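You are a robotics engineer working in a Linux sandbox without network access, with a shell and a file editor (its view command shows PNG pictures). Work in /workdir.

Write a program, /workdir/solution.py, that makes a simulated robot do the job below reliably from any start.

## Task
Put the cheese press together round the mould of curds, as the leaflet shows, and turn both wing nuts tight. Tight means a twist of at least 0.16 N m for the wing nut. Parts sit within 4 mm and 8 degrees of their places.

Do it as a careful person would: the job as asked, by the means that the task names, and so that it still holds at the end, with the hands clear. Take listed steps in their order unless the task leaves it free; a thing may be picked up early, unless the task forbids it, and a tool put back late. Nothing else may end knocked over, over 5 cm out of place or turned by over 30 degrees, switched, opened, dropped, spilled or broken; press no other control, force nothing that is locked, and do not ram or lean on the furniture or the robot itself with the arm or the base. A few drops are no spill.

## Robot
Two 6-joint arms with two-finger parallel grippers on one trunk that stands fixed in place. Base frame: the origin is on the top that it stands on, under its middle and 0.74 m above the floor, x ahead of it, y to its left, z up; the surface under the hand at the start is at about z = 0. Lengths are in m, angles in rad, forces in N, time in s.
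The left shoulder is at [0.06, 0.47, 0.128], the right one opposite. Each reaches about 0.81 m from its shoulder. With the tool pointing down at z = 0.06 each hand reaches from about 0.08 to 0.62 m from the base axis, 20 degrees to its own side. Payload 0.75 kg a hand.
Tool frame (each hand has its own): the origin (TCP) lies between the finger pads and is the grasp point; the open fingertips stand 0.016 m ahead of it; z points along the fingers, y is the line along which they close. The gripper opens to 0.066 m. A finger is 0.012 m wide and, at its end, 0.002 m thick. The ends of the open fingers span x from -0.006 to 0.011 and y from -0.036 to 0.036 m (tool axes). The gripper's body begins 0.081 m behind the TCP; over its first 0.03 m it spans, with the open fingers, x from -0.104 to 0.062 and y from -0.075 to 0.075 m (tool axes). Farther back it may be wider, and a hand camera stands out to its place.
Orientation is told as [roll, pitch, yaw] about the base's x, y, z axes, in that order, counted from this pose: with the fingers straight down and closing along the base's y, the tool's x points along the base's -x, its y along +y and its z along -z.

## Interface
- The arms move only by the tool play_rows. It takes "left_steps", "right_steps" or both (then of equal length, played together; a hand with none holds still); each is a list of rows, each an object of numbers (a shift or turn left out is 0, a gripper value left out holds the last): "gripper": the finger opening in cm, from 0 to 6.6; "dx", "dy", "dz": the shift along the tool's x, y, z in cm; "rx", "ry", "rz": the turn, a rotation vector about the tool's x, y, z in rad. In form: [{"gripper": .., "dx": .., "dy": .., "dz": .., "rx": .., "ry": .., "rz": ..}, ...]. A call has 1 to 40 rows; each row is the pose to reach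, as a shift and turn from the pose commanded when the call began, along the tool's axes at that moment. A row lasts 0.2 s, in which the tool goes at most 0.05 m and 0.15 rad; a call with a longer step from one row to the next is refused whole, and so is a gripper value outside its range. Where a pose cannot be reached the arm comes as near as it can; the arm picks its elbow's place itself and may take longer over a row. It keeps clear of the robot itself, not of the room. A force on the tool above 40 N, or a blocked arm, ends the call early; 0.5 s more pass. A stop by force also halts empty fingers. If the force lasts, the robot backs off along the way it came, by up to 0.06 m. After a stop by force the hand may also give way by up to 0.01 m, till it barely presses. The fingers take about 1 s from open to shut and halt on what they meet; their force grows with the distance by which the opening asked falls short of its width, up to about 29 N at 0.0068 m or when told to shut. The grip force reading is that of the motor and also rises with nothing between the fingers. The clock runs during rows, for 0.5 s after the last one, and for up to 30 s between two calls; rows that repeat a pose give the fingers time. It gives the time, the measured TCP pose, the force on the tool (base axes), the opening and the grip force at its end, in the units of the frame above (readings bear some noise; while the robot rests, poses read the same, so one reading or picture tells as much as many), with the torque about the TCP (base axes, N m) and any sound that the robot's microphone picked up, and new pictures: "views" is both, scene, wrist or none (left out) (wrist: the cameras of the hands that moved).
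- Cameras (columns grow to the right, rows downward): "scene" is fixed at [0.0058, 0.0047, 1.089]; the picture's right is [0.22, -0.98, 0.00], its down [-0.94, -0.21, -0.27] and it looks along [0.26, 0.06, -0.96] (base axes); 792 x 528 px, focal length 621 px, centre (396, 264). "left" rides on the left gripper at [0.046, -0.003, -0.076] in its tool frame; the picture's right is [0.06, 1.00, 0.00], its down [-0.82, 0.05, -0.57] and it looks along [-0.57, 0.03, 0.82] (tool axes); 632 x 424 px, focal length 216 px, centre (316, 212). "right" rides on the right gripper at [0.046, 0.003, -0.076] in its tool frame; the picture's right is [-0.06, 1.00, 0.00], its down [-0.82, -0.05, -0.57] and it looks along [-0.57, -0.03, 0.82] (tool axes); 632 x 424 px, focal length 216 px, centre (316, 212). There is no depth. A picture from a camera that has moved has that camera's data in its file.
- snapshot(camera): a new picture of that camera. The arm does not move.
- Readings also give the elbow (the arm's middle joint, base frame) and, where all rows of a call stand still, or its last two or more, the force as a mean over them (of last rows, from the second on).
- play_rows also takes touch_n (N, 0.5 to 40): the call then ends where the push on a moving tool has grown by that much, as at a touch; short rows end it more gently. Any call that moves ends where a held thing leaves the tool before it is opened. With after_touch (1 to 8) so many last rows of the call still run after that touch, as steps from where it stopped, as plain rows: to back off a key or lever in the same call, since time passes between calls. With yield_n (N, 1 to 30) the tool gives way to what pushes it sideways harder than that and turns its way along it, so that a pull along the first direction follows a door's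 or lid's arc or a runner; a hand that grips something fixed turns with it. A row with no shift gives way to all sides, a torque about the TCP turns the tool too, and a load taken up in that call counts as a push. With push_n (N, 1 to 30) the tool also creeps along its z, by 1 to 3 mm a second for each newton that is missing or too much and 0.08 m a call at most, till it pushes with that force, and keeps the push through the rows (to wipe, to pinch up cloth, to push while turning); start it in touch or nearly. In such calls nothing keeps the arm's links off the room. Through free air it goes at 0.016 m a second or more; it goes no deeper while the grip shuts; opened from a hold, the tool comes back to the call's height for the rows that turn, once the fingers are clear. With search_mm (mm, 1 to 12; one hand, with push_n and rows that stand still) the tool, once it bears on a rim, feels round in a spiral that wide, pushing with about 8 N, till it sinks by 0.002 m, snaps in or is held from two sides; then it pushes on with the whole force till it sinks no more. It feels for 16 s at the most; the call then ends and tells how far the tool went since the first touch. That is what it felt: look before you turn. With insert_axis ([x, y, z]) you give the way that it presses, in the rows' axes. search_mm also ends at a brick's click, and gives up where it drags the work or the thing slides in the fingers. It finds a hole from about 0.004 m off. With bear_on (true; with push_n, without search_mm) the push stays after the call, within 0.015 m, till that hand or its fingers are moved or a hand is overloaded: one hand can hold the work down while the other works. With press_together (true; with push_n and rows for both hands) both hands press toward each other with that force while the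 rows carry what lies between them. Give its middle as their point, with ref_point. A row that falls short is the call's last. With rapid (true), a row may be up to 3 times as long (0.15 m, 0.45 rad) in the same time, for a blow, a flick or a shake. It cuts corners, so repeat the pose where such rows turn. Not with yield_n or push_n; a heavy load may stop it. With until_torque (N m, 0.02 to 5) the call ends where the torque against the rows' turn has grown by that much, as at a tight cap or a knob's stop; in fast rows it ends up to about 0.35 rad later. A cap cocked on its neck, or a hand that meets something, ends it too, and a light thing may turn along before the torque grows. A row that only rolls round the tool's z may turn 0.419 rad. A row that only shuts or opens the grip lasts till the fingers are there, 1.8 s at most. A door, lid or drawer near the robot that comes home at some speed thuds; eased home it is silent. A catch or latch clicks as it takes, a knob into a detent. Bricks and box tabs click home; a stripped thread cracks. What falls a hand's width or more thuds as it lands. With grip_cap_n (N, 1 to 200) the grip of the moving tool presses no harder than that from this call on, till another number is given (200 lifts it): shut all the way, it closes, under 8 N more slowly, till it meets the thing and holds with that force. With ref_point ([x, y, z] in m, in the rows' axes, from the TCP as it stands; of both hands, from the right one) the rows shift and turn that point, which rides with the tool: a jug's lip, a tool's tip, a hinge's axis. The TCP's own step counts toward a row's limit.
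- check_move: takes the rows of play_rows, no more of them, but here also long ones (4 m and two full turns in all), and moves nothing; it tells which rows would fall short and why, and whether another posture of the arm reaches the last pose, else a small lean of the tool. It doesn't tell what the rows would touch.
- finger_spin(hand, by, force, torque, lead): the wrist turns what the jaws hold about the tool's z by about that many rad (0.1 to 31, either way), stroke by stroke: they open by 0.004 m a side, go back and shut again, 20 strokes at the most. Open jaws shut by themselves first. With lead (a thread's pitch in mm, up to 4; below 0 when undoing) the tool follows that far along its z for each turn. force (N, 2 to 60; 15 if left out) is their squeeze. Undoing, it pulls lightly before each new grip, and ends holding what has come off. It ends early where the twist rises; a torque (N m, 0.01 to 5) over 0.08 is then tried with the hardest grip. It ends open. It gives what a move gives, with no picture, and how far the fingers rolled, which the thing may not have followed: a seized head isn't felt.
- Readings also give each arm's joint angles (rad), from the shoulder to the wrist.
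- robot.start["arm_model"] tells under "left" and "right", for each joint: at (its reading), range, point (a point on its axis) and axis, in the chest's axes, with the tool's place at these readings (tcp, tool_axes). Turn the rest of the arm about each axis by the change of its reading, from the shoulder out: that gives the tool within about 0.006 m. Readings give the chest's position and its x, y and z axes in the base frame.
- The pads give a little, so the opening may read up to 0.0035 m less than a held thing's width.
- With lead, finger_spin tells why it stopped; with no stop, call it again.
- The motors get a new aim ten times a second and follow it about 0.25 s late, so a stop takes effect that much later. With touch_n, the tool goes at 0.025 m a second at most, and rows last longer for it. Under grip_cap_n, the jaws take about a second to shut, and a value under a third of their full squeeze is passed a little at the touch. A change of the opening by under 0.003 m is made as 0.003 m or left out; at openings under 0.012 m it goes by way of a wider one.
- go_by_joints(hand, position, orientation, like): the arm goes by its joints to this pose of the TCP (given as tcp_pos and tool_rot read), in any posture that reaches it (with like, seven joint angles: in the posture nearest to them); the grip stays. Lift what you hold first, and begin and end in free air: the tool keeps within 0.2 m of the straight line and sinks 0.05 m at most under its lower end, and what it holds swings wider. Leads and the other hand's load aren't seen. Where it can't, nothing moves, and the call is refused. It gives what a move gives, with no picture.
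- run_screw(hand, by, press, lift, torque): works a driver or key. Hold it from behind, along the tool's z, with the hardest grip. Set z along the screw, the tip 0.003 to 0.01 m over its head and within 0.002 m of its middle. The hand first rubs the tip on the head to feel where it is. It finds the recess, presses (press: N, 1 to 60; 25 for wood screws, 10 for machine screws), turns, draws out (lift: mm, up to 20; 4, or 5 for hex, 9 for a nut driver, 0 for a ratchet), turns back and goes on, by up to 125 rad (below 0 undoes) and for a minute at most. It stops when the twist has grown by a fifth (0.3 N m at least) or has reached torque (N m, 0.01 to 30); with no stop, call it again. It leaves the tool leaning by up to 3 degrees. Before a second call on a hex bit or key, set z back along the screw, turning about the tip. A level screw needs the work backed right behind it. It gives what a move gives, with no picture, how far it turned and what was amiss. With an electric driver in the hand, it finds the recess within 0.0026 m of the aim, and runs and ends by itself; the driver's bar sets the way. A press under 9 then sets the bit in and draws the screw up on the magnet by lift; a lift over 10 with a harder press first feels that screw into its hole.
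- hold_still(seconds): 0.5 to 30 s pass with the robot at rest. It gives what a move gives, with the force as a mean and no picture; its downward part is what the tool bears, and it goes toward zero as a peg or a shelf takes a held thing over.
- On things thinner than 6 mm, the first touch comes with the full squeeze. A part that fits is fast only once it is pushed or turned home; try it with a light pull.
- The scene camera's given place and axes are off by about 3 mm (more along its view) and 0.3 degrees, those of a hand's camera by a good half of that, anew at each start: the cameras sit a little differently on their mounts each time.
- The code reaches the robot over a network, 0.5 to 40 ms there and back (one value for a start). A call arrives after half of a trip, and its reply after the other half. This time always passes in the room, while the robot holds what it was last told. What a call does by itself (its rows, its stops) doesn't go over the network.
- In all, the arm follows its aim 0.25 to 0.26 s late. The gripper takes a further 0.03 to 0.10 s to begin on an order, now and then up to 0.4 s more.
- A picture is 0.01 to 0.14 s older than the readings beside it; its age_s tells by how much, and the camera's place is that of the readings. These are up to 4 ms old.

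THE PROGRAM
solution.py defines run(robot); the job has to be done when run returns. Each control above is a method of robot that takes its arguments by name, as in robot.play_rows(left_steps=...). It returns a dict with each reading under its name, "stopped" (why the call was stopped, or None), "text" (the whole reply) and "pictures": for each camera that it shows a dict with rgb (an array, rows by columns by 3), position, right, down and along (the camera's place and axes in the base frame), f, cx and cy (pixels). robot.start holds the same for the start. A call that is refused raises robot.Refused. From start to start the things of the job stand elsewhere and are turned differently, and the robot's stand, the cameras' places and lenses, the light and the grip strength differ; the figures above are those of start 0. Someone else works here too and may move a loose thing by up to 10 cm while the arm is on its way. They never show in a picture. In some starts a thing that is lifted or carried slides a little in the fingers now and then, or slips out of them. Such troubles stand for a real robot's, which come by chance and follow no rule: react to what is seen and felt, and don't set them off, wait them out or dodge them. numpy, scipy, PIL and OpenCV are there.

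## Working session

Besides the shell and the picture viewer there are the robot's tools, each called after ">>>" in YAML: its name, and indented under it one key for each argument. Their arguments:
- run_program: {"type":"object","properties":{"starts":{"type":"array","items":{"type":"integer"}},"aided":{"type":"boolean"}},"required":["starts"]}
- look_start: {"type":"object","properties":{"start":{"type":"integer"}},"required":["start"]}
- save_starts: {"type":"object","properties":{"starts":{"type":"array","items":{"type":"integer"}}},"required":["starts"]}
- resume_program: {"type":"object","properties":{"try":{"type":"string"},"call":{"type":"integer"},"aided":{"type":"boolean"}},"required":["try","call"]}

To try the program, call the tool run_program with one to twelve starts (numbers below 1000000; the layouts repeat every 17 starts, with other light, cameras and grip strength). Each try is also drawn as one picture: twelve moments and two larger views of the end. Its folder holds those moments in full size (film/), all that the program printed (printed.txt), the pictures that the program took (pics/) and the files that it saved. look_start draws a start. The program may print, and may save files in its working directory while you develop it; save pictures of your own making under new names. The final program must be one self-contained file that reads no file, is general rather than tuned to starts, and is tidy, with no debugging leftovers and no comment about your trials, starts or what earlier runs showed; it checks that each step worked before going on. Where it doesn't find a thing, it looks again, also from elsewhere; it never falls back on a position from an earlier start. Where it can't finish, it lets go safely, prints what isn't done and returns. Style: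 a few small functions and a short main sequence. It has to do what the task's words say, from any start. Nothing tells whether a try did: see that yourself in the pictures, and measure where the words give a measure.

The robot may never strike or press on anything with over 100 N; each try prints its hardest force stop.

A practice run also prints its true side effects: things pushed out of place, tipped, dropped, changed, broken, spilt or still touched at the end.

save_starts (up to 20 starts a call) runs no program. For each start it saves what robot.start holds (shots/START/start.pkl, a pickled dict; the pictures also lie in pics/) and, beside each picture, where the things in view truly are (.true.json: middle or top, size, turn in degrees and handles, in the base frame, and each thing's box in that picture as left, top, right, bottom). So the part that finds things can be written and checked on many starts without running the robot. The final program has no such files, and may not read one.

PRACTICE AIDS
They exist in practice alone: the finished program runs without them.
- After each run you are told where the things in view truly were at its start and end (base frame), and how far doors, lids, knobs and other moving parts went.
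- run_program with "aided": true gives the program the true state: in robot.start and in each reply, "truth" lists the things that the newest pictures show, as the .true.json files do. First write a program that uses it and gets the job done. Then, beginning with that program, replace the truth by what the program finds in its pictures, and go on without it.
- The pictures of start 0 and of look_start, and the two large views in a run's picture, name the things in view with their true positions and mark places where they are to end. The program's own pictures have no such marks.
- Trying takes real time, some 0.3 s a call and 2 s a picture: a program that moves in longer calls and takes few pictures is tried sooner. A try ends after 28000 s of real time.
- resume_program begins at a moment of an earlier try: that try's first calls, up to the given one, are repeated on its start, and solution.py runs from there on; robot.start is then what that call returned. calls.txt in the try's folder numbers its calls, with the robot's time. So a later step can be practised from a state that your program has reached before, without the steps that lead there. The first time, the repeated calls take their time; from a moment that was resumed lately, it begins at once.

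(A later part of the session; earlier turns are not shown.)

```bash
cd /workdir && cat src/h_handle.py
```

```text
# ---------------------------------------------------------------- planning how to carry a part

TILTS = (0, 12, 22, 32, 42, 52, 65, 78, -15, -30, -45, -55, -70)
LYING_TILTS = (0, 18, -18, 35, -35, 42, -42, 50, -50)
HOVER = 0.035
HUB = 15.4 * MM
Carry = namedtuple("Carry", "cost arm grip start end")


class Grip:
    """A way to hold a part, given in degrees and mm: the hand's tilt, the jaws' direction and place on the part,
    how low the fingertips go, how much of the fingers bears on it, its width there and the opening beforehand.
    All that is told for the part as it rests when it is taken."""

    def __init__(self, tilt, direction, x, y, low, depth, width, opening, bank=0, rest=np.eye(4)):
        height = low + depth / 2 * np.cos(tilt * DEG) + 4.9 * abs(np.sin(tilt * DEG))
        R = turn(X * bank * DEG) @ turn(-Y * tilt * DEG) @ DOWN
        on_part = inv(rest) @ upright([0, 0, 0], direction * DEG) @ pose(np.array([x, y, height]) * MM, R)
        self.T = on_part @ pose(np.array([-PAD_X, 0, depth / 2 - 16]) * MM)
        self.cost, self.width, self.opening, self.lean = abs(x) / 80, width * MM, opening * MM, lean(rest)
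        self.beyond = 3 * MM if low < 1 else 0  # fingertips that have to reach the table feel for it


def tilted(*ways, tilts=TILTS):
    return [Grip(tilt, *numbers) for tilt in tilts for numbers in ways]


def by_a_wing(rest, tilts):
    """Grips across the width of either wing of a lying nut; across both wings it would roll out of the jaws."""
    ways = []
    for side, flip in itertools.product((1, -1), (0, np.pi)):
        middle, tip = apply(rest, np.array([[side * 15.6, 0, 16.5], [side * 20.1, 0, 25.4]]) * MM)
        direction = bearing(tip - middle) + flip
        x, y, _ = turn(-Z * direction) @ middle / MM
        ways.append((direction / DEG, x, y, 0.5, 10, 10.3, 26, 0, rest))
    return tilted(*ways, tilts=tilts)


# The grips with which each part is fitted.  A nut is held by its hub, on the wrist's axis, so that it can be turned.
GRIPS = {
    "tray": tilted(*((0, 0, side * 61.2, 3.5, 9, 3, 24, -side * 4.5) for side in (1, -1))),
    "dish": tilted(*((0, 0, side * 54.3, 12.5, 9.5, 3.5, 24) for side in (1, -1))),
    "mould": tilted(*((0, 0, side * 50.2, 56, 14, 3, 24) for side in (1, -1))),
    "follower": tilted((0, 0, 0, 14, 15, 26, 48)),
    "block": tilted((0, 0, 0, 15, 18, 48, 66)),
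    "bar": tilted(*((0, x, 0, 5, 15, 36, 48) for x in (0, -25, 25, -55, 55))),
    "gauge": tilted((0, 0, 0, 52, 16, 8, 30), (90, 0, 0, 52, 16, 24, 44)),
    "spring": tilted((0, 0, 0, 14, 16, 19, 36)),
    "collar": tilted((0, 0, 0, 1, 7, 25, 42)),
    "nut": [Grip(0, 0, -PAD_X, 0, 3.5, 7.3, HUB / MM, 36)],
}
# More grips, for standing up or shifting a part that lies on its side.
TABLE_GRIPS = {
    "spring": tilted(*((side * 90, side * -7, 0, 2, 15, 19, 36, 0, RESTS["spring"][1]) for side in (1, -1)), tilts=LYING_TILTS),
    "nut": by_a_wing(LYING, LYING_TILTS) + by_a_wing(TIPPED, LYING_TILTS[:3]),
}


def turns(kind, fitted=False):
    """The turns about its own axis that make no difference to a loose or a fitted part."""
    step = 15 if kind in ROUND or (kind == "nut" and fitted) else 180
    return [upright([0, 0, 0], angle * DEG) for angle in range(0, 360, step)]


def best_hold(arm, obstacles, hands, opening, rise):
    """The cost of the best of some hand poses from which the hand can also rise that far, and that pose."""
    slants = [0.6 * (np.pi - lean(hand)) ** 2 + 0.25 * (hand[2, 0] > 0.1) for hand in hands]
    strains = [max(arm.strain(hand), arm.strain(moved(hand, Z * rise))) + slant for hand, slant in zip(hands, slants)]
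    best = (np.inf, None)
    for n in np.argsort(strains):
        if strains[n] >= best[0]:
            break
        bodies = [arm.body(moved(hands[n], Z * rise * share), opening, False) for share in (0, 0.5, 1)]
        bulk = [body[:len(HAND_SKIN)] for body in bodies]
        room = min(*map(obstacles.distance, bulk), bulk[0][:, 2].min())
        cost = strains[n] + 0.01 / max(room, 1e-6)
        if room > 0.005 and cost < best[0] and bodies[0][:, 2].min() > 0 and min(map(obstacles.distance, bodies)) > 0.0015:
            best = (cost, hands[n])
    return best


def holds(room, part, T, rise=HOVER, fitted=False, among=None):
    """For each arm and grip that can hold a part at pose T, the cost and the hand's pose."""
    nest = [p for p in room.parts if fitted and (part.kind, p.kind) in (("dish", "tray"), ("follower", "mould"))]
    obstacles, found = Obstacles(room.fixed + room.things(part, *nest), table=False), {}
    grips = GRIPS[part.kind] + ([] if fitted else TABLE_GRIPS.get(part.kind, []))
    for arm, grip in itertools.product(room.arms, grips) if among is None else among:
        cost, hand = best_hold(arm, obstacles, [T @ twist @ grip.T for twist in turns(part.kind, fitted)], grip.opening, rise)
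        if hand is not None:
            found[arm, grip] = cost + grip.cost + room.failed.count((arm, grip)), hand
    return found


def pick_holds(room, part, T, among=None):
    """The holds with which a part that rests on the table at pose T can be picked up."""
    among = among or itertools.product(room.arms, GRIPS[part.kind] + TABLE_GRIPS.get(part.kind, []))
    return holds(room, part, T, among=[(arm, grip) for arm, grip in among if abs(grip.lean - lean(T)) < 10 * DEG])


def carries(starts, ends):
    """The ways to carry a part between two places, given its holds at both; the best first."""
    found = [Carry(starts[key][0] + 1.5 * ends[key][0], *key, starts[key][1], ends[key][1]) for key in starts if key in ends]
    return sorted(found, key=lambda carry: carry.cost)


def free_places(room, part):
    """Poses in which a part may rest on bare table, well clear of everything."""
    obstacles, rests = Obstacles(room.fixed + room.things(part), table=False), RESTS.get(part.kind, [np.eye(4)])
    patch = np.vstack([ring(20 + share * part.size / MM, 0) for share in (0, 0.25, 0.5)]) * MM
    for n in range(0 if part.kind == "gauge" else 3000):
        x, y, yaw = room.random.uniform([0.05, -0.38, -np.pi], [0.48, 0.38, np.pi])
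        T = upright([x, y, 0], yaw) @ rests[n % len(rests)]
        table = sample(room.scene.likeness("table"), room.scene.project(patch + [x, y, 0])[0][None])
        if (table > 0.05).mean() > 0.93 and obstacles.distance(apply(T, part.skin)) > 0.035:
            yield T


def stopovers(room, part, ends):
    """The holds for putting a part down on the table where it can be taken anew and go on to these ends."""
    places = ((T, carries(pick_holds(room, part, T, ends), ends)) for T in itertools.islice(free_places(room, part), 400))
    found = {}
    for T, onward in itertools.islice(((T, onward) for T, onward in places if onward), 60 if part.kind == "nut" else 12):
        for key, (cost, hand) in holds(room, part, T).items():
            if key not in found or cost + onward[0].cost < found[key][0]:
                found[key] = cost + onward[0].cost, hand
    return found


def has_way(room, part, carry, rise):
    """Whether the arm can get to a part and carry it on."""
    arm, above = carry.arm, moved(carry.start, Z * HOVER)
    if not room.route(arm, arm.hand, above, carry.grip.opening):
        return False
    arm.held, arm.grasp, before = part, inv(carry.start) @ part.T, part.T
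    way = room.route(arm, above, moved(carry.end, Z * rise), carry.grip.width)
    arm.held, part.T = None, before
    return bool(way)


def plan_carry(room, part, starts, ends, rise):
    """The best next carry of a part, and whether it goes all the way; otherwise it ends on the table."""
    for stops in range(3):
        for carry in carries(starts, ends)[:8]:
            if has_way(room, part, carry, HOVER if stops else rise):
                return carry, not stops
        ends = stopovers(room, part, ends)
    raise Setback("no way is found to bring the %s to its place" % part.kind)


# ---------------------------------------------------------------- picking up and putting down

IN_HAND = np.array([2 * MM] * 3 + [3 * DEG] * 3)


def in_hand(room, arm):
    """Checks by the hand's own camera how the part lies in the fingers; a clear change is taken over."""
    part, view = arm.held, arm.look()
    others = room.things(part)
    fit = locate(view, part.shape, part.T, IN_HAND, 14, others)
    note("in hand", arm, view, part, fit)
    seen = part.adopted(fit.T)
    if fit.weakest > 0.5 and norm(change(part.T, seen) / IN_HAND) > 1:
        arm.grasp = inv(arm.hand) @ seen


def check_grip(arm, width, name):
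    say("gap", arm.gap, width, level=2)
    if not max(width - 0.005, SHUT) < arm.gap < width + 0.004:
        raise Setback("the %s is not in the fingers as it should be" % name)


def take(arm, part, hand, grip, rise=HOVER):
    """Lowers the open fingers round a part to that hand pose, shuts them and lifts it."""
    arm.settle(moved(hand, Z * 0.018), 1.2 * MM)
    left = arm.sink(moved(hand, -Z * grip.beyond), 3 * MM) - grip.beyond
    if left > 4.5 * MM:
        raise Setback("the fingers do not get round the %s" % part.kind)
    if grip.beyond:
        arm.relax()
    arm.settle(moved(hand, Z * max(left, -grip.beyond)), 0.7 * MM, tries=5)
    say("at grasp", mm(change(arm.hand, hand)), level=2)
    arm.grasp = inv(arm.hand) @ part.T
    arm.grasp[1, 3] = (inv(hand) @ part.T)[1, 3]
    arm.set_gap(0.0)
    check_grip(arm, grip.width, part.kind)
    arm.held = part
    arm.go(moved(arm.hand, Z * rise), 0.01)
    check_grip(arm, grip.width, part.kind)


def pick(room, part, carry):
    """Takes a part off the table."""
    arm, on_part = carry.arm, inv(part.T) @ carry.start
    room.travel(arm, moved(carry.start, Z * HOVER), carry.grip.opening)
    for _ in range(2):
        if not pin_down(room, arm.look(), part) or abs(lean(part.T @ on_part) - lean(carry.start)) > 10 * DEG:
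            raise Setback("the %s does not lie as it did" % part.kind)
        arm.go(moved(part.T @ on_part, Z * 0.02))
    part.origin = part.T
    take(arm, part, part.T @ on_part, carry.grip)


def let_go(arm):
    """Opens the fingers and takes them up and away."""
    arm.relax()
    arm.held = None
    arm.set_gap(min(OPEN, arm.gap + 0.014))
    arm.go(moved(arm.hand, Z * HOVER), 0.01)


def set_down(room, arm, T):
    """Puts the held part down on the table at pose T."""
    part, hand = arm.held, T @ inv(arm.grasp)
    room.travel(arm, moved(hand, Z * HOVER))
    arm.go(moved(hand, Z * 0.012))
    arm.sink(moved(hand, -Z * 0.003), 2 * MM)
    part.T, part.checked = T, False
    let_go(arm)


def put_aside(room, arm):
    """Puts the held part back where it came from, or else on any free place."""
    part = arm.held
    room.park(arm.other)
    obstacles = Obstacles(room.fixed + room.things(part), table=False)
    for T in itertools.chain([part.origin], itertools.islice(free_places(room, part), 100)):
        hands = [T @ twist @ inv(arm.grasp) for twist in turns(part.kind)]
        hand = best_hold(arm, obstacles, hands, arm.gap + 0.014, HOVER)[1]
        if hand is not None and room.route(arm, arm.hand, moved(hand, Z * HOVER), arm.gap):
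            return set_down(room, arm, hand @ arm.grasp)
    raise Setback("there is nowhere to put the %s down" % part.kind)


# ---------------------------------------------------------------- measuring on the press

SHAKE = np.repeat([3 * MM, 0.6 * DEG], 3)
ROUGH = np.array([4 * MM, 4 * MM, 3 * MM, 0.8 * DEG, 0.8 * DEG, 2 * DEG])
SEATED = np.array([1.2 * MM, 1.2 * MM, 0.5 * MM, 0.3 * DEG, 0.3 * DEG, 0.3 * DEG])
CARRIED = np.array([2.5 * MM, 2.5 * MM, 2 * MM, 1.2 * DEG, 1.2 * DEG, 1.5 * DEG])


def telling(room, camera, part):
    """What a camera would learn about where a part is relative to the base, as an information matrix."""
    own, base = (Outline(camera, p.shape, p.T, room.things(p)).linearise(camera, p.T)[1] for p in (part, room.base))
    shift, eye = own[:, :3], np.vstack([own[:, 6:], base[:, 6:]])
    coupled = shift.T @ own[:, 6:]
    information = shift.T @ shift - coupled @ inv(eye.T @ eye + np.diag((2 * SHAKE) ** -2)) @ coupled.T
    ray = unit(part.T[:3, 3] - camera.T[:3, 3])
    across = np.eye(3) - np.outer(ray, ray)
    return across @ information @ across / 9 * (len(base) > 110)


def lookout(room, arm, part, known):
    """Moves an arm to where its camera adds most to what is known about a part's place, unless it is there."""
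    def doubt(T):
        return np.trace(inv(known + telling(room, Camera(arm.lens, T @ arm.mount, arm.hiders(T)), part))[:2, :2])

    point, near = apply(part.T, part.skin.mean(0)) - 0.02 * Z, 0.11 + 0.4 * part.size
    poses = itertools.islice(viewpoints(room, arm, point, (0.1, 1.0), (near, near + 0.18)), 30)
    options, present = sorted(((doubt(T), T) for T in poses), key=lambda option: option[0]), doubt(arm.hand)
    say("   lookout", len(options), "now %.1f" % (present ** .5 * 1e3), np.array([d for d, _ in options[:4]]) ** .5 * 1e3, level=2)
    room.travel_to_any(arm, [T for doubt, T in options[:8] if doubt < 0.8 * present])


def press_view(room, arm, part, slack):
    """A look at the press near a part, with the camera's pose made to agree with it; None if it does not show.

    Where the press shows farther from its known place than the slack allows, that place is corrected.
    """
    frame = [p for p in room.fitted() if p.kind in FRAME]
    view, others, pivot = arm.look(), room.things(*frame), pose(apply(inv(room.base.T), part.T[:3, 3]))
    shape, expected, fits = joined(frame, pivot), room.base.T @ pivot, []
    for reach in (0, 20, 45):
        fits.append(locate(view, shape, locate(view, shape, expected, ROUGH, reach, others).T, ROUGH, 0, others))
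        if fits[-1].support > 0.82:
            break
    fit = max(fits, key=lambda fit: fit.support)
    say("   press in view", arm.side, slack, mm(change(expected, fit.T)), "%.2f/%.2f/%d" % (fit.support, fit.weakest, fit.count), len(fits), level=2)
    if fit.support < 0.68 or fit.count < 110:
        return None
    if has_moved(expected, fit.T, slack):
        room.move_base(levelled(fit.T, pivot[2, 3]) @ inv(pivot))
    view.T = room.base.T @ pivot @ inv(fit.T) @ view.T
    return view


def press_views(room, part):
    """Views of a part on or over the press: from the hand that holds it, and from two sides by the free arms."""
    room.things()
    free = sorted((arm for arm in room.arms if not arm.held), key=lambda arm: norm((arm.hand - part.T)[:3, 3]))
    own = [press_view(room, arm, part, 0) for arm in room.arms if arm.held]
    views = [(view, inv(room.base.T) @ view.T) for view in own if view]
    wanted, known = len(views) + 2, np.diag(CARRIED[:3] ** -2)
    for arm in (free * 4)[:4]:
        lookout(room, arm, part, known)
        known = known + telling(room, Camera(arm.lens, arm.hand @ arm.mount, arm.hiders(arm.hand)), part)
        if view := press_view(room, arm, part, 2):
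            views.append((view, inv(room.base.T) @ view.T))
        if len(views) == wanted:
            for view, on_base in views:
                view.T = room.base.T @ on_base
            return [view for view, _ in views]
    raise Setback("the base does not show where it should be")


def measure(room, part, least):
    """Finds how a part lies on or over the base, and the stack under it; tells whether that much of it showed."""
    views = press_views(room, part)
    parts = [*room.fitted(), part]
    fits = [Fit(p.shape, p.T, CARRIED if p is part else SEATED * (1e-3 if p is room.base else 1)) for p in parts]
    for p, fit in zip(parts[1:], fits[1:]):
        search(views, fit, room.things(p))
    refine(views, fits, room.things(*parts), shake=SHAKE)
    note_all(room, views, parts, fits)
    for p, fit in zip(parts[:-1], fits):
        if p.kind in STACK and fit.weakest > 0.55 and fit.count > 150:
            p.seat = levelled(inv(room.base.T) @ p.adopted(fit.T), p.seat[2, 3])
    room.move_base(room.base.T)
    if fits[-1].support < least:
        return False
    part.T = part.adopted(fits[-1].T)
    for arm in room.arms:
        if arm.held is part:
            arm.grasp = inv(arm.hand) @ part.T
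    return True


# ---------------------------------------------------------------- fitting a part

PECKS = [np.zeros(3), *ring(1.8, 0)[::4] * MM]


def lower(arm, entry, seated):
    """Lowers the held part through the hand poses at its guide's entry and at its seat; tells whether it got there.

    Wherever it comes to bear too soon, it is lifted a little and tried beside that spot.
    """
    depth, above = entry[2, 3] - seated[2, 3], 0.004
    for shift in PECKS:
        arm.settle(moved(entry, shift + Z * above), 0.7 * MM)
        left = arm.sink(moved(entry, shift - Z * 0.006), 1.5 * MM) + depth - 0.006
        if left < depth - 0.005:
            left = arm.sink(moved(seated, shift - Z * MM), 3 * MM) - MM
        say("   peck", shift[:2] * 1e3, "left %.1f" % (left * 1e3))
        if left < min(5 * MM, depth / 2):
            return True
        above = left - depth + 0.004
    return False


def holds_fast(arm):
    """Whether what the hand grips withstands a light pull upwards."""
    arm.relax()
    start, edges = arm.hand, arm.edges
    for _ in range(2):
        arm.steer(moved(start, Z * 0.0045))
        say("   pull", (arm.hand - start)[:3, 3] * 1e3, arm.force)
    arm.edges = edges
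    return arm.hand[2, 3] - start[2, 3] < 0.0018


def start_thread(arm, entry, seated):
    """Sets the held nut on its rod and turns it, here and there, till the thread holds it; tells whether it does."""
    for shift in PECKS:
        arm.settle(moved(entry, shift + Z * 0.004), 0.5 * MM)
        left = arm.sink(moved(seated, shift - Z * 0.005), 1 * MM)
        say("   peck", shift[:2] * 1e3, "left %.1f" % (left * 1e3), arm.force)
        start = arm.aim[5]
        arm.roll(min(start, 0.3))
        arm.roll(arm.aim[5] + 2.4)
        say("   rolled", arm.force, arm.torque)
        if holds_fast(arm):
            return True
        arm.roll(start)
    return False


def lined_up(room, arm, planned, place, height):
    """The hand pose near the planned one that holds the part over a place on the base, at that height."""
    T = inv(room.base.T) @ planned @ arm.grasp
    yaw = bearing(T[:, 0]) - (wrap(bearing(T[:, 0]), np.pi) if arm.held.kind in ("bar", "gauge") else 0)
    return room.base.T @ upright([*place[:2, 3], height], yaw) @ inv(arm.grasp)


def insert(room, arm, planned, step):
    """Brings the held part to its seat."""
    part, guide = arm.held, next(part for part in room.fitted() if part.kind == step.guide)

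    def at(height, place=None):
        return lined_up(room, arm, planned, guide.seat @ step.seat if place is None else place, height)

    room.begun = part, step
    room.travel(arm, at(step.entry + HOVER))
    for _ in range(4):
        in_hand(room, arm)
        arm.go(at(step.entry + 0.012))
        arm.settle(at(step.entry + 0.009), 1.5 * MM)
        if measure(room, part, 0.4):
            report(room, arm)
            if part.kind == "nut":
                room.park(arm.other)
            if (start_thread if part.kind == "nut" else lower)(arm, at(step.entry), at(step.seat[2, 3], step.seat)):
                return
        room.things()
        arm.go(moved(arm.hand, Z * (step.entry + 0.025 - part.T[2, 3])), 0.01)
    raise Setback("the %s does not go in" % part.kind)


def on_seat(room, part, step):
    """The pose on the base at a step's seat, turned as the part is."""
    return upright(step.seat[:3, 3], bearing((inv(room.base.T) @ part.T)[:, 0]))


def count_as_fitted(room, part, seat):
    part.seat, room.begun = seat, None
    room.move_base(room.base.T)


def put_in(room, carry, step):
    """Seats the held part and lets go of it."""
    insert(room, carry.arm, carry.end, step)
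    check_grip(carry.arm, carry.grip.width, step.kind)
    room.things()
    let_go(carry.arm)


def rise_at(step):
    return step.entry - step.seat[2, 3] + HOVER


def seat_again(room, part, step):
    """Takes a part that sits badly on the press and seats it again."""
    starts, ends = (holds(room, part, T, rise_at(step), True) for T in (part.T, room.base.T @ step.seat))
    for carry in carries(starts, ends)[:6]:
        room.park(carry.arm.other)
        if room.route(carry.arm, carry.arm.hand, moved(carry.start, Z * HOVER), OPEN):
            room.travel(carry.arm, moved(carry.start, Z * HOVER), carry.grip.opening)
            take(carry.arm, part, carry.start, carry.grip, rise_at(step))
            return put_in(room, carry._replace(end=carry.start), step)
    raise Setback("the %s cannot be taken again" % part.kind)


def check_seat(room, part, step):
    """Looks at a part that was let go over its seat, and sees to it that it sits well."""
    room.parts += [] if part in room.parts else [part]
    for within in (2.5 * MM, 3.2 * MM, 4 * MM):
        part.T = room.base.T @ on_seat(room, part, step)
        if not (measure(room, part, 0.55) or measure(room, part, 0.5)):
            room.parts.remove(part)
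            raise Setback("the %s does not show where it was put" % part.kind)
        report(room, None, part)
        T = inv(room.base.T) @ part.T
        off = change(step.seat, T)
        if part.kind == "nut" or (norm(off[:2]) < within and abs(off[2]) < 3.5 * MM and lean(T) < 5 * DEG):
            return count_as_fitted(room, part, levelled(T, step.seat[2, 3]) if part.kind in STACK else on_seat(room, part, step))
        seat_again(room, part, step)
    raise Setback("the %s does not sit in its place" % part.kind)
```

```bash
cd /workdir && cat src/i_nuts.py src/j_drag.py src/k_main.py
```

```text
# ---------------------------------------------------------------- turning the wing nuts

ON_ROD = np.array([0.7 * MM, 0.7 * MM, 1.5 * MM, 0.3 * DEG, 0.3 * DEG, 6 * DEG])
PITCH, LOWEST = 1.25 * MM, 190.3 * MM
WIDE, ROLL_END = 0.056, 1.6
TIGHT = 0.27  # N m over the wrist's friction: the 0.16 N m asked for, and a margin for the reading's scatter


def over_nut(arm, nut):
    """The hand pose that takes a nut by its hub from above, with the wrist wound back."""
    hands = [nut.T @ twist @ GRIPS["nut"][0].T for twist in turns("nut")]
    return min(hands, key=lambda T: abs(arm.solve(T)[5] - (ROLL_END - np.pi + 0.4)))


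def see_nut(room, arm, nut):
    """Finds the press, and how a nut is turned on it, by a look from the hand over that nut."""
    view = press_view(room, arm, nut, 0)
    if not view:
        raise Setback("the press does not show where it should be")
    others = room.things(nut)
    fits = [locate(view, nut.shape, moved(nut.T, spin=Z * yaw * DEG), ON_ROD, 0, others) for yaw in range(-90, 90, 10)]
    fit = max(fits, key=lambda fit: fit.support)
    note("nut", arm, view, nut, fit, level=2)
    if fit.support < 0.45:
        raise Setback("a wing nut does not show where it should be")
    nut.seat = moved(nut.seat, spin=Z * change(nut.T, fit.T)[5])
    room.move_base(room.base.T)


def stroke(room, arm, nut):
    """Turns a nut on by about half a turn, or till it is tight; tells whether it is."""
    arm.roll(arm.solve(over_nut(arm, nut))[5])
    arm.settle(over_nut(arm, nut), 0.7 * MM)
    arm.set_gap(0.0)
    check_grip(arm, HUB, "wing nut")
    start, twist = arm.q[5], 0
    while arm.aim[5] < ROLL_END and twist < TIGHT:
        arm.roll(arm.aim[5] + (0.26 if twist < 0.07 else 0.08))
        arm.twists.append(abs(arm.torque[2]))
        twist = arm.twists[-1] - np.median(arm.twists)
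    turned = arm.q[5] - start
    nut.seat = moved(nut.seat, -Z * min(PITCH * turned / (2 * np.pi), nut.seat[2, 3] - LOWEST), -Z * turned)
    room.move_base(room.base.T)
    say("   z %.1f gap %.1f" % (nut.T[2, 3] * 1e3, arm.gap * 1e3), np.array(arm.twists[-8:]), arm.force.round(), level=1 + (twist < 0.1))
    arm.relax()
    arm.set_gap(WIDE)
    return twist >= TIGHT


def turn_nut(room, nut, strokes):
    """Turns a nut on by that many strokes at most; tells whether it is tight."""
    look_round(room)
    arm = min(room.arms, key=lambda arm: norm((arm.shoulder - nut.T[:3, 3])[:2]))
    room.travel(arm, moved(over_nut(arm, nut), Z * 0.027), WIDE)
    see_nut(room, arm, nut)
    arm.settle(moved(over_nut(arm, nut), Z * 0.02), 1.5 * MM)
    arm.sink(over_nut(arm, nut), 3 * MM)
    for _ in range(strokes):
        see_nut(room, arm, nut)
        say("      true", np.round(true_rel(room, nut), 0) if true_rel(room, nut) is not None else None, "base", mm(change(room.home, room.base.T))[[0, 1, 5]].round(1), level=2)
        if tight := stroke(room, arm, nut):
            break
    arm.go(moved(arm.hand, Z * 0.027), 0.01)
    return tight


def tighten(room):
    """Turns both nuts down by turns, so that the bar stays level, and then tries each once more."""
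    nuts = [part for part in room.fitted() if part.kind == "nut"]
    for strokes in (7, 12, 3):
        tight = [turn_nut(room, nut, strokes) for nut in nuts]
        checkpoint(room, "round")
    if not all(tight):
        raise Setback("the wing nuts do not come tight")



# ---------------------------------------------------------------- sliding the press

RODS = np.array([[ROD_X, 0, 0], [-ROD_X, 0, 0]])
EASY_REACH, NEAR_ENOUGH = 0.475, 0.028
TRAIL_LENGTH = 0.225
BACK = pose([0, 0, -0.035])


def out_of_reach(room, T):
    """By how much, with the base at pose T, a rod is too far away for a hand to stand upright over it."""
    return max(min(norm((rod - arm.shoulder)[:2]) for arm in room.arms) for rod in apply(T, RODS)) - EASY_REACH


def out_of_place(room, T):
    """How far, with the base at pose T, a rod is from where it stood at first."""
    return norm(apply(T, RODS) - apply(room.home, RODS), axis=1).max()


def dragged(T, rod, shift):
    """The base's pose once one of its rods has been moved by a small shift."""
    out = unit(T[:3, :3] @ rod)
    spun = moved(T, spin=np.cross(out, shift) / TRAIL_LENGTH)
    return moved(spun, apply(T, rod) + shift - apply(spun, rod))


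def drags(room, excess):
    """Straight moves of a rod that lessen an excess and touch nothing: cost, rod, the base's poses; the best first."""
    press = room.fitted()
    obstacles = Obstacles(room.fixed + room.things(*press), table=False)
    points = np.vstack([apply(part.seat, part.skin[::2]) for part in press])
    needed, found = min(0.015, obstacles.distance(apply(room.base.T, points)) - 2 * MM), []
    for rod, angle in itertools.product(RODS, np.arange(0, 360, 8) * DEG):
        poses, best = [room.base.T], excess(room, room.base.T) - 0.01
        while len(poses) < 22 and best > 0:
            poses = poses + [dragged(poses[-1], rod, 0.01 * turn(Z * angle)[:, 0])]
            clearance, left = obstacles.distance(apply(poses[-1], points)), excess(room, poses[-1])
            if clearance < needed:
                break
            if left < best:
                best = left
                found.append((max(left, 0) + 0.001 * len(poses) - 0.5 * clearance, rod, poses))
    return sorted(found, key=lambda drag: drag[0])


def rod_hold(room, rod, poses):
    """The arm and the hand pose that best hold a rod low down all along a drag; None if there is none."""
    press, options = room.fitted(), []
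    start = apply(poses[0], rod) + 0.058 * Z
    around = Obstacles(room.fixed + room.things(*press))
    own = Obstacles([(part.shape, part.seat) for part in press])
    for arm, heading, tilt in itertools.product(room.arms, np.arange(-120, 121, 15) * DEG, np.array([52, 60, 70]) * DEG):
        hand = arm.posed([*arm.stance(pose(start))[:3], heading, 0, tilt]) @ pose([-PAD_X * MM, 0, -0.007])
        stages = [(moved(hand, apply(T, rod) - apply(poses[0], rod)), T) for T in poses[::4] + poses[-1:]]
        stages += [(H @ BACK, T) for H, T in (stages[0], stages[-1])]
        strain = max(arm.strain(H) for H, _ in stages)
        if strain < np.inf:
            bodies = [(arm.body(H, 0.03), T) for H, T in stages]
            clearance = min(min(around.distance(body), own.distance(apply(inv(T), body))) for body, T in bodies)
            if clearance > 0.006:
                options.append((strain + 0.02 / clearance, arm, hand))
    return min(options, key=lambda option: option[0])[1:] if options else None


def plan_drag(room, excess):
    """The best drag for which an arm can hold the rod: arm, hand pose, rod, the base's poses."""
    for _, rod, poses in drags(room, excess)[:150]:
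        if hold := rod_hold(room, rod, poses):
            return *hold, rod, poses
    raise Setback("there is no room to slide the press")


def haul(arm, T):
    """Takes the hand to pose T against a load; the soft arm has to aim beyond it."""
    arm.go(T, 0.005)
    for _ in range(4):
        miss = arm.miss(T) * [1, 1, 0]
        say("   hauled", miss * 1e3, arm.force)
        if norm(miss) > 0.008:
            arm.nudge(unit(miss) * min(norm(miss), 0.02))
    arm.relax()


def slide_press(room, excess):
    """Slides the press by one of its rods till an excess, out_of_reach or out_of_place, is small."""
    for _ in range(5):
        look_round(room)
        if excess(room, room.base.T) < NEAR_ENOUGH:
            return
        arm, hand, rod, poses = plan_drag(room, excess)
        say("## drag", arm.side, "%.3f > %.3f" % (excess(room, poses[0]), excess(room, poses[-1])), len(poses), np.degrees(arm.stance(hand)[3:]))
        room.travel(arm, hand @ BACK, 0.03)
        arm.go(hand, 0.01)
        arm.settle(hand, 1.5 * MM)
        arm.set_gap(0.0)
        check_grip(arm, 7.5 * MM, "rod")
        haul(arm, moved(hand, apply(poses[-1], rod) - apply(poses[0], rod)))
        room.move_base(poses[min(round(norm((arm.hand - hand)[:2, 3]) / 0.01), len(poses) - 1)])
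        arm.set_gap(0.03)
        arm.go(arm.hand @ BACK, 0.01)
    raise Setback("the press does not slide as it should")

# ---------------------------------------------------------------- the job

Step = namedtuple("Step", "kind guide seat entry")
# The leaflet's order: each part, what guides it, where it sits on the base (x, z) and the height from which it is guided (mm).
STEPS = [[Step(kind, guide, pose([x * MM, 0, z * MM]), entry * MM) for x in xs] for kind, guide, xs, z, entry in (
    ("tray", "base", [0], 30, 38), ("dish", "base", [0], 33, 43), ("mould", "dish", [0], 38, 55),
    ("follower", "mould", [0], 86, 108), ("block", "follower", [0], 98, 116), ("bar", "base", [0], 132, 199.2),
    ("gauge", "bar", [0], 132, 152), ("spring", "base", [88, -88], 152, 199.2),
    ("collar", "base", [88, -88], 182, 199.2), ("nut", "base", [88, -88], 198, 199.2))]


def is_done(room, step):
    return any(part.kind == step.kind and norm(part.seat[:2, 3] - step.seat[:2, 3]) < 0.03 for part in room.fitted())


def choose(room, parts, steps):
    """Pairs the loose parts with the open steps; returns the easiest pair and the part's holds at both places."""
    seats = [room.base.T @ step.seat for step in steps]
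    starts = {part: pick_holds(room, part, part.T) for part in parts}
    ends = [holds(room, parts[0], seat, rise_at(step), True) for seat, step in zip(seats, steps)]

    def cost(pair):
        part, n = pair
        return min([carry.cost for carry in carries(starts[part], ends[n])] + [30 + norm((part.T - seats[n])[:2, 3])])

    pairings = [list(zip(parts, order)) for order in itertools.permutations(range(len(steps)), len(parts))]
    part, n = min(min(pairings, key=lambda pairs: sum(map(cost, pairs))), key=cost)
    return part, steps[n], starts[part], ends[n]


def fetch(room, parts, steps):
    """Carries one of the parts to its seat; one that no grip takes all the way is put down elsewhere first."""
    for arm in room.arms:
        room.park(arm)
    part, step, starts, ends = choose(room, parts, steps)
    carry, all_the_way = plan_carry(room, part, starts, ends, rise_at(step))
    note_plan(part, carry, all_the_way)
    rest = carry.end @ inv(carry.start) @ part.T
    room.begun = None
    room.failed.append((carry.arm, carry.grip))
    pick(room, part, carry)
    if not all_the_way:
        set_down(room, carry.arm, rest)
    else:
        put_in(room, carry, step)
        if part.kind == "nut":
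            count_as_fitted(room, part, on_seat(room, part, step))
        else:
            check_seat(room, part, step)
    room.failed.pop()


def fit_parts(room, steps):
    """Fits the parts of one kind.  One that was lost on its way and is not on the table may be on its seat."""
    kind = steps[0].kind
    for _ in range(4 * len(steps)):
        if not (steps := [step for step in steps if not is_done(room, step)]):
            return
        look_round(room)
        parts = find(room, kind)
        if room.begun and missing(room, kind):
            check_seat(room, *room.begun)
        elif parts:
            fetch(room, parts, steps)
        else:
            raise Setback("no %s can be found" % kind)
        checkpoint(room, kind)
    raise Setback("the %s does not get to its place" % kind)


def get_ready(room):
    """Lifts both hands out of the way and finds where their cameras sit."""
    for arm in room.arms:
        arm.nudge(Z * 0.05)
        arm.reset(arm.posed(PARKED))
        arm.find_mount([arm.lens, arm.picture()])


def make_safe(room):
    """Draws the hands back from whatever they were doing, and puts down a part that is still held."""
    readings = room.robot.hold_still(seconds=1)
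    for arm in sorted(room.arms, key=lambda arm: arm.held is not None):
        part = arm.held
        arm.take(readings)
        if part and arm.gap > SHUT:
            over_press = norm((part.T - room.base.T)[:2, 3]) < 0.11
            arm.nudge(Z * max(ROD_TOP + 0.03 - part.T[2, 3] if over_press else 0, 0.02))
            arm.reset(arm.hand)
            put_aside(room, arm)
            room.begun = None
        elif norm(arm.hand[:3, 3] - arm.posed(PARKED)[:3, 3]) > 0.03:
            room.parts, arm.held = [p for p in room.parts if p is not part], None
            arm.set_gap(min(OPEN, arm.gap + 0.014))
            arm.nudge(Z * 0.015 - 0.03 * arm.hand[:3, 2])
            arm.reset(arm.hand)


def clear_off(room):
    make_safe(room)
    for arm in room.arms:
        room.park(arm)


def persist(room, action, *arguments):
    """Tries an action till it works, eight times at most; tells whether it did."""
    for attempt in range(8):
        try:
            if attempt:
                make_safe(room)
            action(room, *arguments)
            checkpoint(room, action.__name__)
            return True
        except (Setback, room.robot.Refused, np.linalg.LinAlgError) as setback:
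            print("Setback:", setback)
            note_setback(room)
    return False


JOBS = [("clear the view", get_ready), ("find the base", survey), ("find the parts", take_stock),
        *(("fit the %s%s" % (steps[0].kind, "s" * (len(steps) - 1)), fit_parts, steps) for steps in STEPS[:-1]),
        ("bring the rods within reach", slide_press, out_of_reach), ("start the wing nuts", fit_parts, STEPS[-1]),
        ("tighten the wing nuts", tighten), ("leave the press where it stood", slide_press, out_of_place)]


def run(robot):
    room = Room(robot)
    left = list(itertools.dropwhile(lambda job: persist(room, *job[1:]), JOBS))
    if not persist(room, clear_off):
        left.append(("take the hands clear", clear_off))
    print("Not done: " + ", ".join(job[0] for job in left) if left else "The press is put together and both wing nuts are tight.")
```

```bash
cd /workdir && cat src/g_survey.py
```

```text
# ---------------------------------------------------------------- finding the parts

# Each part's main colour and the height at which it shows (mm); the gauge is known by its holder.
LOOKS = {
    "base": ("wood", 30), "bar": ("wood", 20), "mould": ("white", 60), "dish": ("blue", 15),
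    "tray": ("tin", 5), "follower": ("wood", 12), "gauge": ("dark wood", 12), "block": ("dark wood", 30),
    "spring": ("red", 22), "collar": ("brass", 8), "nut": ("steel", 10),
}
CELL = 0.003
TABLE = np.moveaxis(np.mgrid[-0.12:0.66:CELL, -0.6:0.6:CELL, 0:1][..., 0], 0, -1)
ON_TABLE = np.array([5 * MM, 5 * MM, 1 * MM, 0.25 * DEG, 0.25 * DEG, 7 * DEG])
# The ways in which a part may rest on the table, if not just upright.
LYING = pose([0, 0.011, 0.0078], turn(X * np.pi / 2))
TIPPED = pose(R=turn(X * 29 * DEG)) @ LYING
RESTS = {
    "gauge": [pose([0, 0.026, 0.002])],
    "spring": [np.eye(4), pose([0, 0.015, 0.0095], turn(X * np.pi / 2))],
    "nut": [LYING, np.eye(4)],
}
PAIRS = ("spring", "collar", "nut")


def from_above(view, colour, height):
    """How well each spot of a grid over the table, at that height, matches a colour."""
    pixels, depth = view.project(TABLE + height * Z)
    return sample(view.likeness(colour), pixels) * view.shows(pixels) * (depth > 0.05) * (depth < 0.0025 * view.f)


def guesses(view, kind, shape, count=8):
    """For the spots where a part's plan stands out most from the table, its poses there, the best first."""
    colour, height = LOOKS[kind]
    like, table = (from_above(view, name, height * MM).astype(np.float32) for name in (colour, "table"))
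    poses, scores = [], []
    for rest in RESTS.get(kind, [np.eye(4)]):
        for yaw in range(0, 1 if kind in ROUND and lean(rest) == 0 else 360, 12):
            poses.append(upright([0, 0, 0], yaw * DEG) @ rest)
            plan = np.zeros((101, 101), np.float32)
            for solid in shape:
                if solid.colour == colour:
                    cv2.fillConvexPoly(plan, cv2.convexHull(np.int32(apply(poses[-1], solid.corners)[:, 1::-1] / CELL + 50.5)), 1)
            rim = cv2.dilate(plan, np.ones((11, 11))) - cv2.dilate(plan, np.ones((3, 3)))
            contrast = cv2.filter2D(like, -1, plan / plan.sum() - rim / rim.sum())
            scores.append(contrast * (0.1 + cv2.filter2D(table, -1, rim / rim.sum())))
    scores = np.dstack(scores)
    best = scores.max(2)
    peaks = np.argwhere((best == cv2.dilate(best, np.ones((13, 13)))) & (best > 0.03))
    return [[moved(poses[n], TABLE[i, j]) for n in np.argsort(-scores[i, j])]
            for i, j in sorted(peaks, key=lambda ij: -best[tuple(ij)])[:count]]


def silhouette(view, shape, T):
    """A mask of the pixels that a shape covers, leaving out what stands high on it."""
    mask = np.zeros(view.size[::-1], np.uint8)
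    for solid in shape:
        pixels, depth = view.project(apply(T, solid.corners))
        if depth.min() > 0.02 and solid.corners[:, 2].min() < 0.03:
            cv2.fillConvexPoly(mask, cv2.convexHull(np.rint(pixels * 8).astype(np.int32)), 1, shift=3)
    return mask


def standing_out(view, shape, T, colour, others=()):
    """From 0 to 1, how well a shape shows in that colour, unhidden by others and with table round it."""
    mask, depth = silhouette(view, shape, T), view.project(T[:3, 3])[1]
    width = int(np.clip(0.006 * view.f / depth, 2, 12))
    near, far = (cv2.dilate(mask, cv2.getStructuringElement(cv2.MORPH_ELLIPSE, (k * width + 1,) * 2)) for k in (2, 4))
    inside, around = (np.argwhere(area)[::1 + area.sum() // 700] for area in (mask > 0, far > near))
    if min(len(inside), len(around)) < 12:
        return 0.0
    shown = (view.cast(inside[:, ::-1], view.hiders(others))[0] > depth - 0.02).mean()
    free = np.isinf(view.cast(around[:, ::-1], others)[0]) * (1 - view.likeness("black")[tuple(around.T)])
    table = (view.likeness("table")[tuple(around.T)] * free).sum() / max(free.sum(), 0.6 * len(around))
    return shown * (view.likeness(colour)[tuple(inside.T)].mean() * table) ** 0.5


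def is_gone(view, part):
    """Whether a view shows mostly bare table where a part was, and right beside that."""
    masks = [silhouette(view, part.shape, moved(part.T, shift)) > 0 for shift in [0 * Z, *ring(6, 0)[::4] * MM]]
    return all(mask.any() and view.likeness("table")[mask].mean() > 0.55 for mask in masks)


def slid(T, seen):
    """Pose T slid and turned on the table to where it was seen."""
    step = change(T, seen)
    return moved(T, step[:3] * [1, 1, 0], Z * step[5])


def sightings(room, view, kind):
    """Where a view shows a part of this kind on a free spot of the table, as (score, pose), the best first."""
    shape, colour, found = SHAPES[kind] + HOLDER * (kind == "gauge"), LOOKS[kind][0], []
    others = room.things() + [(CAMERA_POST[:1], np.eye(4))]
    taken = Obstacles([thing for thing in room.fixed + others if (thing[0], kind) != (HOLDER, "gauge")], table=False)
    for poses in guesses(view, kind, shape):
        if kind == "nut":
            poses.sort(key=lambda T: -standing_out(view, shape, T, colour))
        for T in poses[:10 if kind == "nut" else 3] if taken.distance(poses[0][None, :3, 3]) > 0 else []:
            reach = 0.012 * view.f / view.project(T[:3, 3])[1]
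            fit = locate(view, shape, T, ON_TABLE, reach, others, slide=True)
            found.append((fit.support * fit.weakest * standing_out(view, shape, fit.T, colour, others), slid(T, fit.T)))
    return sorted(found, key=lambda sighting: -sighting[0])


def missing(room, kind):
    return 1 + (kind in PAIRS) - sum(part.kind == kind for part in room.parts)


def notice(room, view, kind, least=0.1, ruled_out=()):
    """Adds the missing parts of a kind that a view shows, and returns them."""
    new = []
    for score, T in sightings(room, view, kind) if missing(room, kind) else []:
        apart = all(norm(T[:2, 3] - P[:2, 3]) > 0.035 for P in [*ruled_out, *(part.T for part in room.loose(kind))])
        if score > least and apart and missing(room, kind):
            new.append(Part(kind, T))
            room.parts.append(new[-1])
            note_seen(room, view, new[-1], score)
            if kind == "gauge":
                room.fixed = [thing for thing in room.fixed if thing[0] is not HOLDER] + [(HOLDER, T)]
    return new


def find_leaflet(view):
    """The middle of the leaflet's foot: where a leaning sheet fits best that is white inside and not round about."""
    def whiteness(points):
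        pixels = view.project(places[:, None] + np.array(points) * MM)[0]
        return (sample(view.likeness("white"), pixels) * view.shows(pixels)).mean(1)

    places, across = TABLE[::2, ::2].reshape(-1, 3), range(-200, 201, 20)
    inside = whiteness([(z / 2, y, z) for z in (8, 20, 60, 120) for y in across])
    outside = whiteness([(-10, y, 0) for y in across] + [(z / 2, y, z) for z in range(10, 130, 12) for y in (-225, 225)])
    return upright(places[(inside - outside).argmax()])


def overview(room):
    """The scene camera's view with both arms out of the way."""
    for arm in room.arms:
        room.park(arm)
    picture = room.robot.snapshot(camera="scene")["pictures"]["scene"]
    hands = [thing for arm in room.arms for thing in arm.shapes()]
    room.scene = View(picture, room.scene_error @ camera_pose(picture), hands)
    return room.scene


def viewpoints(room, arm, point, rises, distances):
    """Clear hand poses from which the camera shows a point, from within these elevations and distances."""
    obstacles = room.obstacles(arm)
    for _ in range(4000):
        side, dip, roll, rise, distance = room.random.uniform(*np.c_[[-np.pi, np.pi], [0.2, 0.62], [-0.4, 0.4], rises, distances])
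        R = turn(Z * side) @ turn(Y * (np.pi / 2 + rise)) @ turn(Z * (roll - np.pi / 2))
        T = pose(point - distance * R[:, 2], R @ turn(-X * dip)) @ inv(arm.mount)
        if arm.strain(T) < 2.2 and obstacles.distance(arm.body(T, OPEN)) >= 0.03:
            yield T


def close_look(room, point, distance):
    """A view of a point on the table, from as steeply above as an arm gets; None if neither gets there."""
    arms = sorted(room.arms, key=lambda arm: norm(arm.shoulder - point))
    for rises, arm in itertools.product(((1.15, 1.55), (0.7, 1.15)), arms):
        room.park(arm.other)
        poses = itertools.islice(viewpoints(room, arm, point, rises, (distance, distance + 0.06)), 8)
        if room.travel_to_any(arm, sorted(poses, key=arm.strain)):
            return arm.look()
    return None


def near_poses(part):
    """The poses that are easily taken for a loose part's, each with a roll about its axis.

    A lying nut may have tipped onto both of its wings, or rolled onto one.
    """
    poses = [(part.T, 0)]
    if part.kind == "nut" and lean(part.T) > 45 * DEG:
        spot = part.T @ inv(LYING if lean(part.T) < 105 * DEG else TIPPED)
        poses = [(spot @ LYING, roll * DEG) for roll in (0, -15, 15)] + [(spot @ TIPPED, 0)]
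    yaws = (0, -15, 15, -30, 30) if part.kind == "nut" else (0,)
    return [(moved(T, spin=Z * yaw * DEG), roll) for T, roll in poses for yaw in yaws]


def pin_down(room, view, part):
    """Corrects the place of a part on the table by a near view; tells whether it showed well."""
    others = room.things(part) + [thing for thing in room.fixed if thing[0] is HOLDER]
    fits = [(locate(view, part.shape, T @ upright(0, roll), ON_TABLE, 20, others, slide=True), T, roll) for T, roll in near_poses(part)]
    fit, T, roll = max(fits, key=lambda found: found[0].support - 0.24 * abs(lean(found[1]) - lean(part.T)))
    note("pick", None, view, part, fit)
    shows = fit.weakest > 0.42 or (part.kind == "gauge" and fit.support > 0.65)
    if shows:
        part.T = slid(T, part.adopted(fit.T @ upright(0, -roll)))
    return shows


def inspect(room, part):
    """Finds a loose part anew from near by; returns what is found of its kind there."""
    view = close_look(room, part.T[:3, 3], 0.15 + 0.5 * part.size)
    room.parts.remove(part)
    found = notice(room, view, part.kind, 0.3 if part.kind in PAIRS else 0.2) if view else []
    for new in found:
        pin_down(room, view, new)
    return found


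def find(room, kind):
    """The loose parts of a kind, each checked from near by; while one is missing, the whole table is searched."""
    ruled_out, places = [], list(itertools.product((0.02, 0.22, 0.42), (-0.4, -0.14, 0.14, 0.4)))
    for place in [None, None, *places, None]:
        for _ in range(3):
            for part in [part for part in room.loose(kind) if not part.checked]:
                found = inspect(room, part)
                ruled_out += [] if found else [part.T]
                for new in found:
                    new.checked = norm(new.T[:3, 3] - part.T[:3, 3]) < 0.04
        if not missing(room, kind):
            break
        if place is None:
            notice(room, overview(room), kind, 0.05, ruled_out)
        elif view := close_look(room, np.array([*place, 0]), 0.27):
            notice(room, view, kind, 0.2)
    return room.loose(kind)


def find_press(room, view, T):
    """The pose of the base, with all that is fitted on it, in a view; it may have been moved from pose T."""
    press = joined(room.fitted(), np.eye(4))
    for reach, yaws in ((0, [0]), (90, range(-84, 91, 12))):
        fits = [locate(view, press, moved(T, spin=Z * yaw * DEG), ON_TABLE, reach, slide=True) for yaw in yaws]
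        best = max(fits, key=lambda fit: fit.support * fit.weakest)
        say("   press in scene", mm(change(T, best.T)), "%.2f/%.2f" % (best.support, best.weakest), level=2)
        if best.weakest > 0.4:
            return levelled(best.T, 0)
    raise Setback("the base cannot be found")


def has_moved(A, B, slack=1):
    return norm(change(A, B)[[0, 1, 5]] / [4 * MM, 4 * MM, 2 * DEG]) > slack


def look_round(room):
    """Checks from above that all things are where they were, and finds those that are not."""
    view = overview(room)
    if room.base and has_moved(room.base.T, T := find_press(room, view, room.base.T)):
        room.move_base(T)
    for kind in LOOKS:
        for part in room.loose(kind):
            part.checked = False
            if is_gone(view, part):
                room.parts.remove(part)
        notice(room, view, kind)


def survey(room):
    """Finds the leaflet and the base, and calibrates the arms and the scene camera on the base."""
    room.parts, room.base = [], None
    room.fixed = [thing for thing in room.fixed if thing[0] is not LEAFLET] + [(LEAFLET, find_leaflet(overview(room)))]
    look_round(room)
    if not (room.loose("base") or find(room, "base")):
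        raise Setback("the base cannot be found")
    room.base, = room.loose("base")
    room.base.seat = np.eye(4)
    room.base.T = before = find_press(room, overview(room), room.base.T)
    calibrate(room)
    if has_moved(before, find_press(room, overview(room), before)):
        raise Setback("the base was moved while the arms were being calibrated")
    room.scene_error = room.base.T @ inv(before) @ room.scene_error
    room.parts, room.home = [room.base], room.base.T


def take_stock(room):
    """Finds all loose parts, so that none of them is run into."""
    look_round(room)
    for kind in LOOKS:
        find(room, kind)
```

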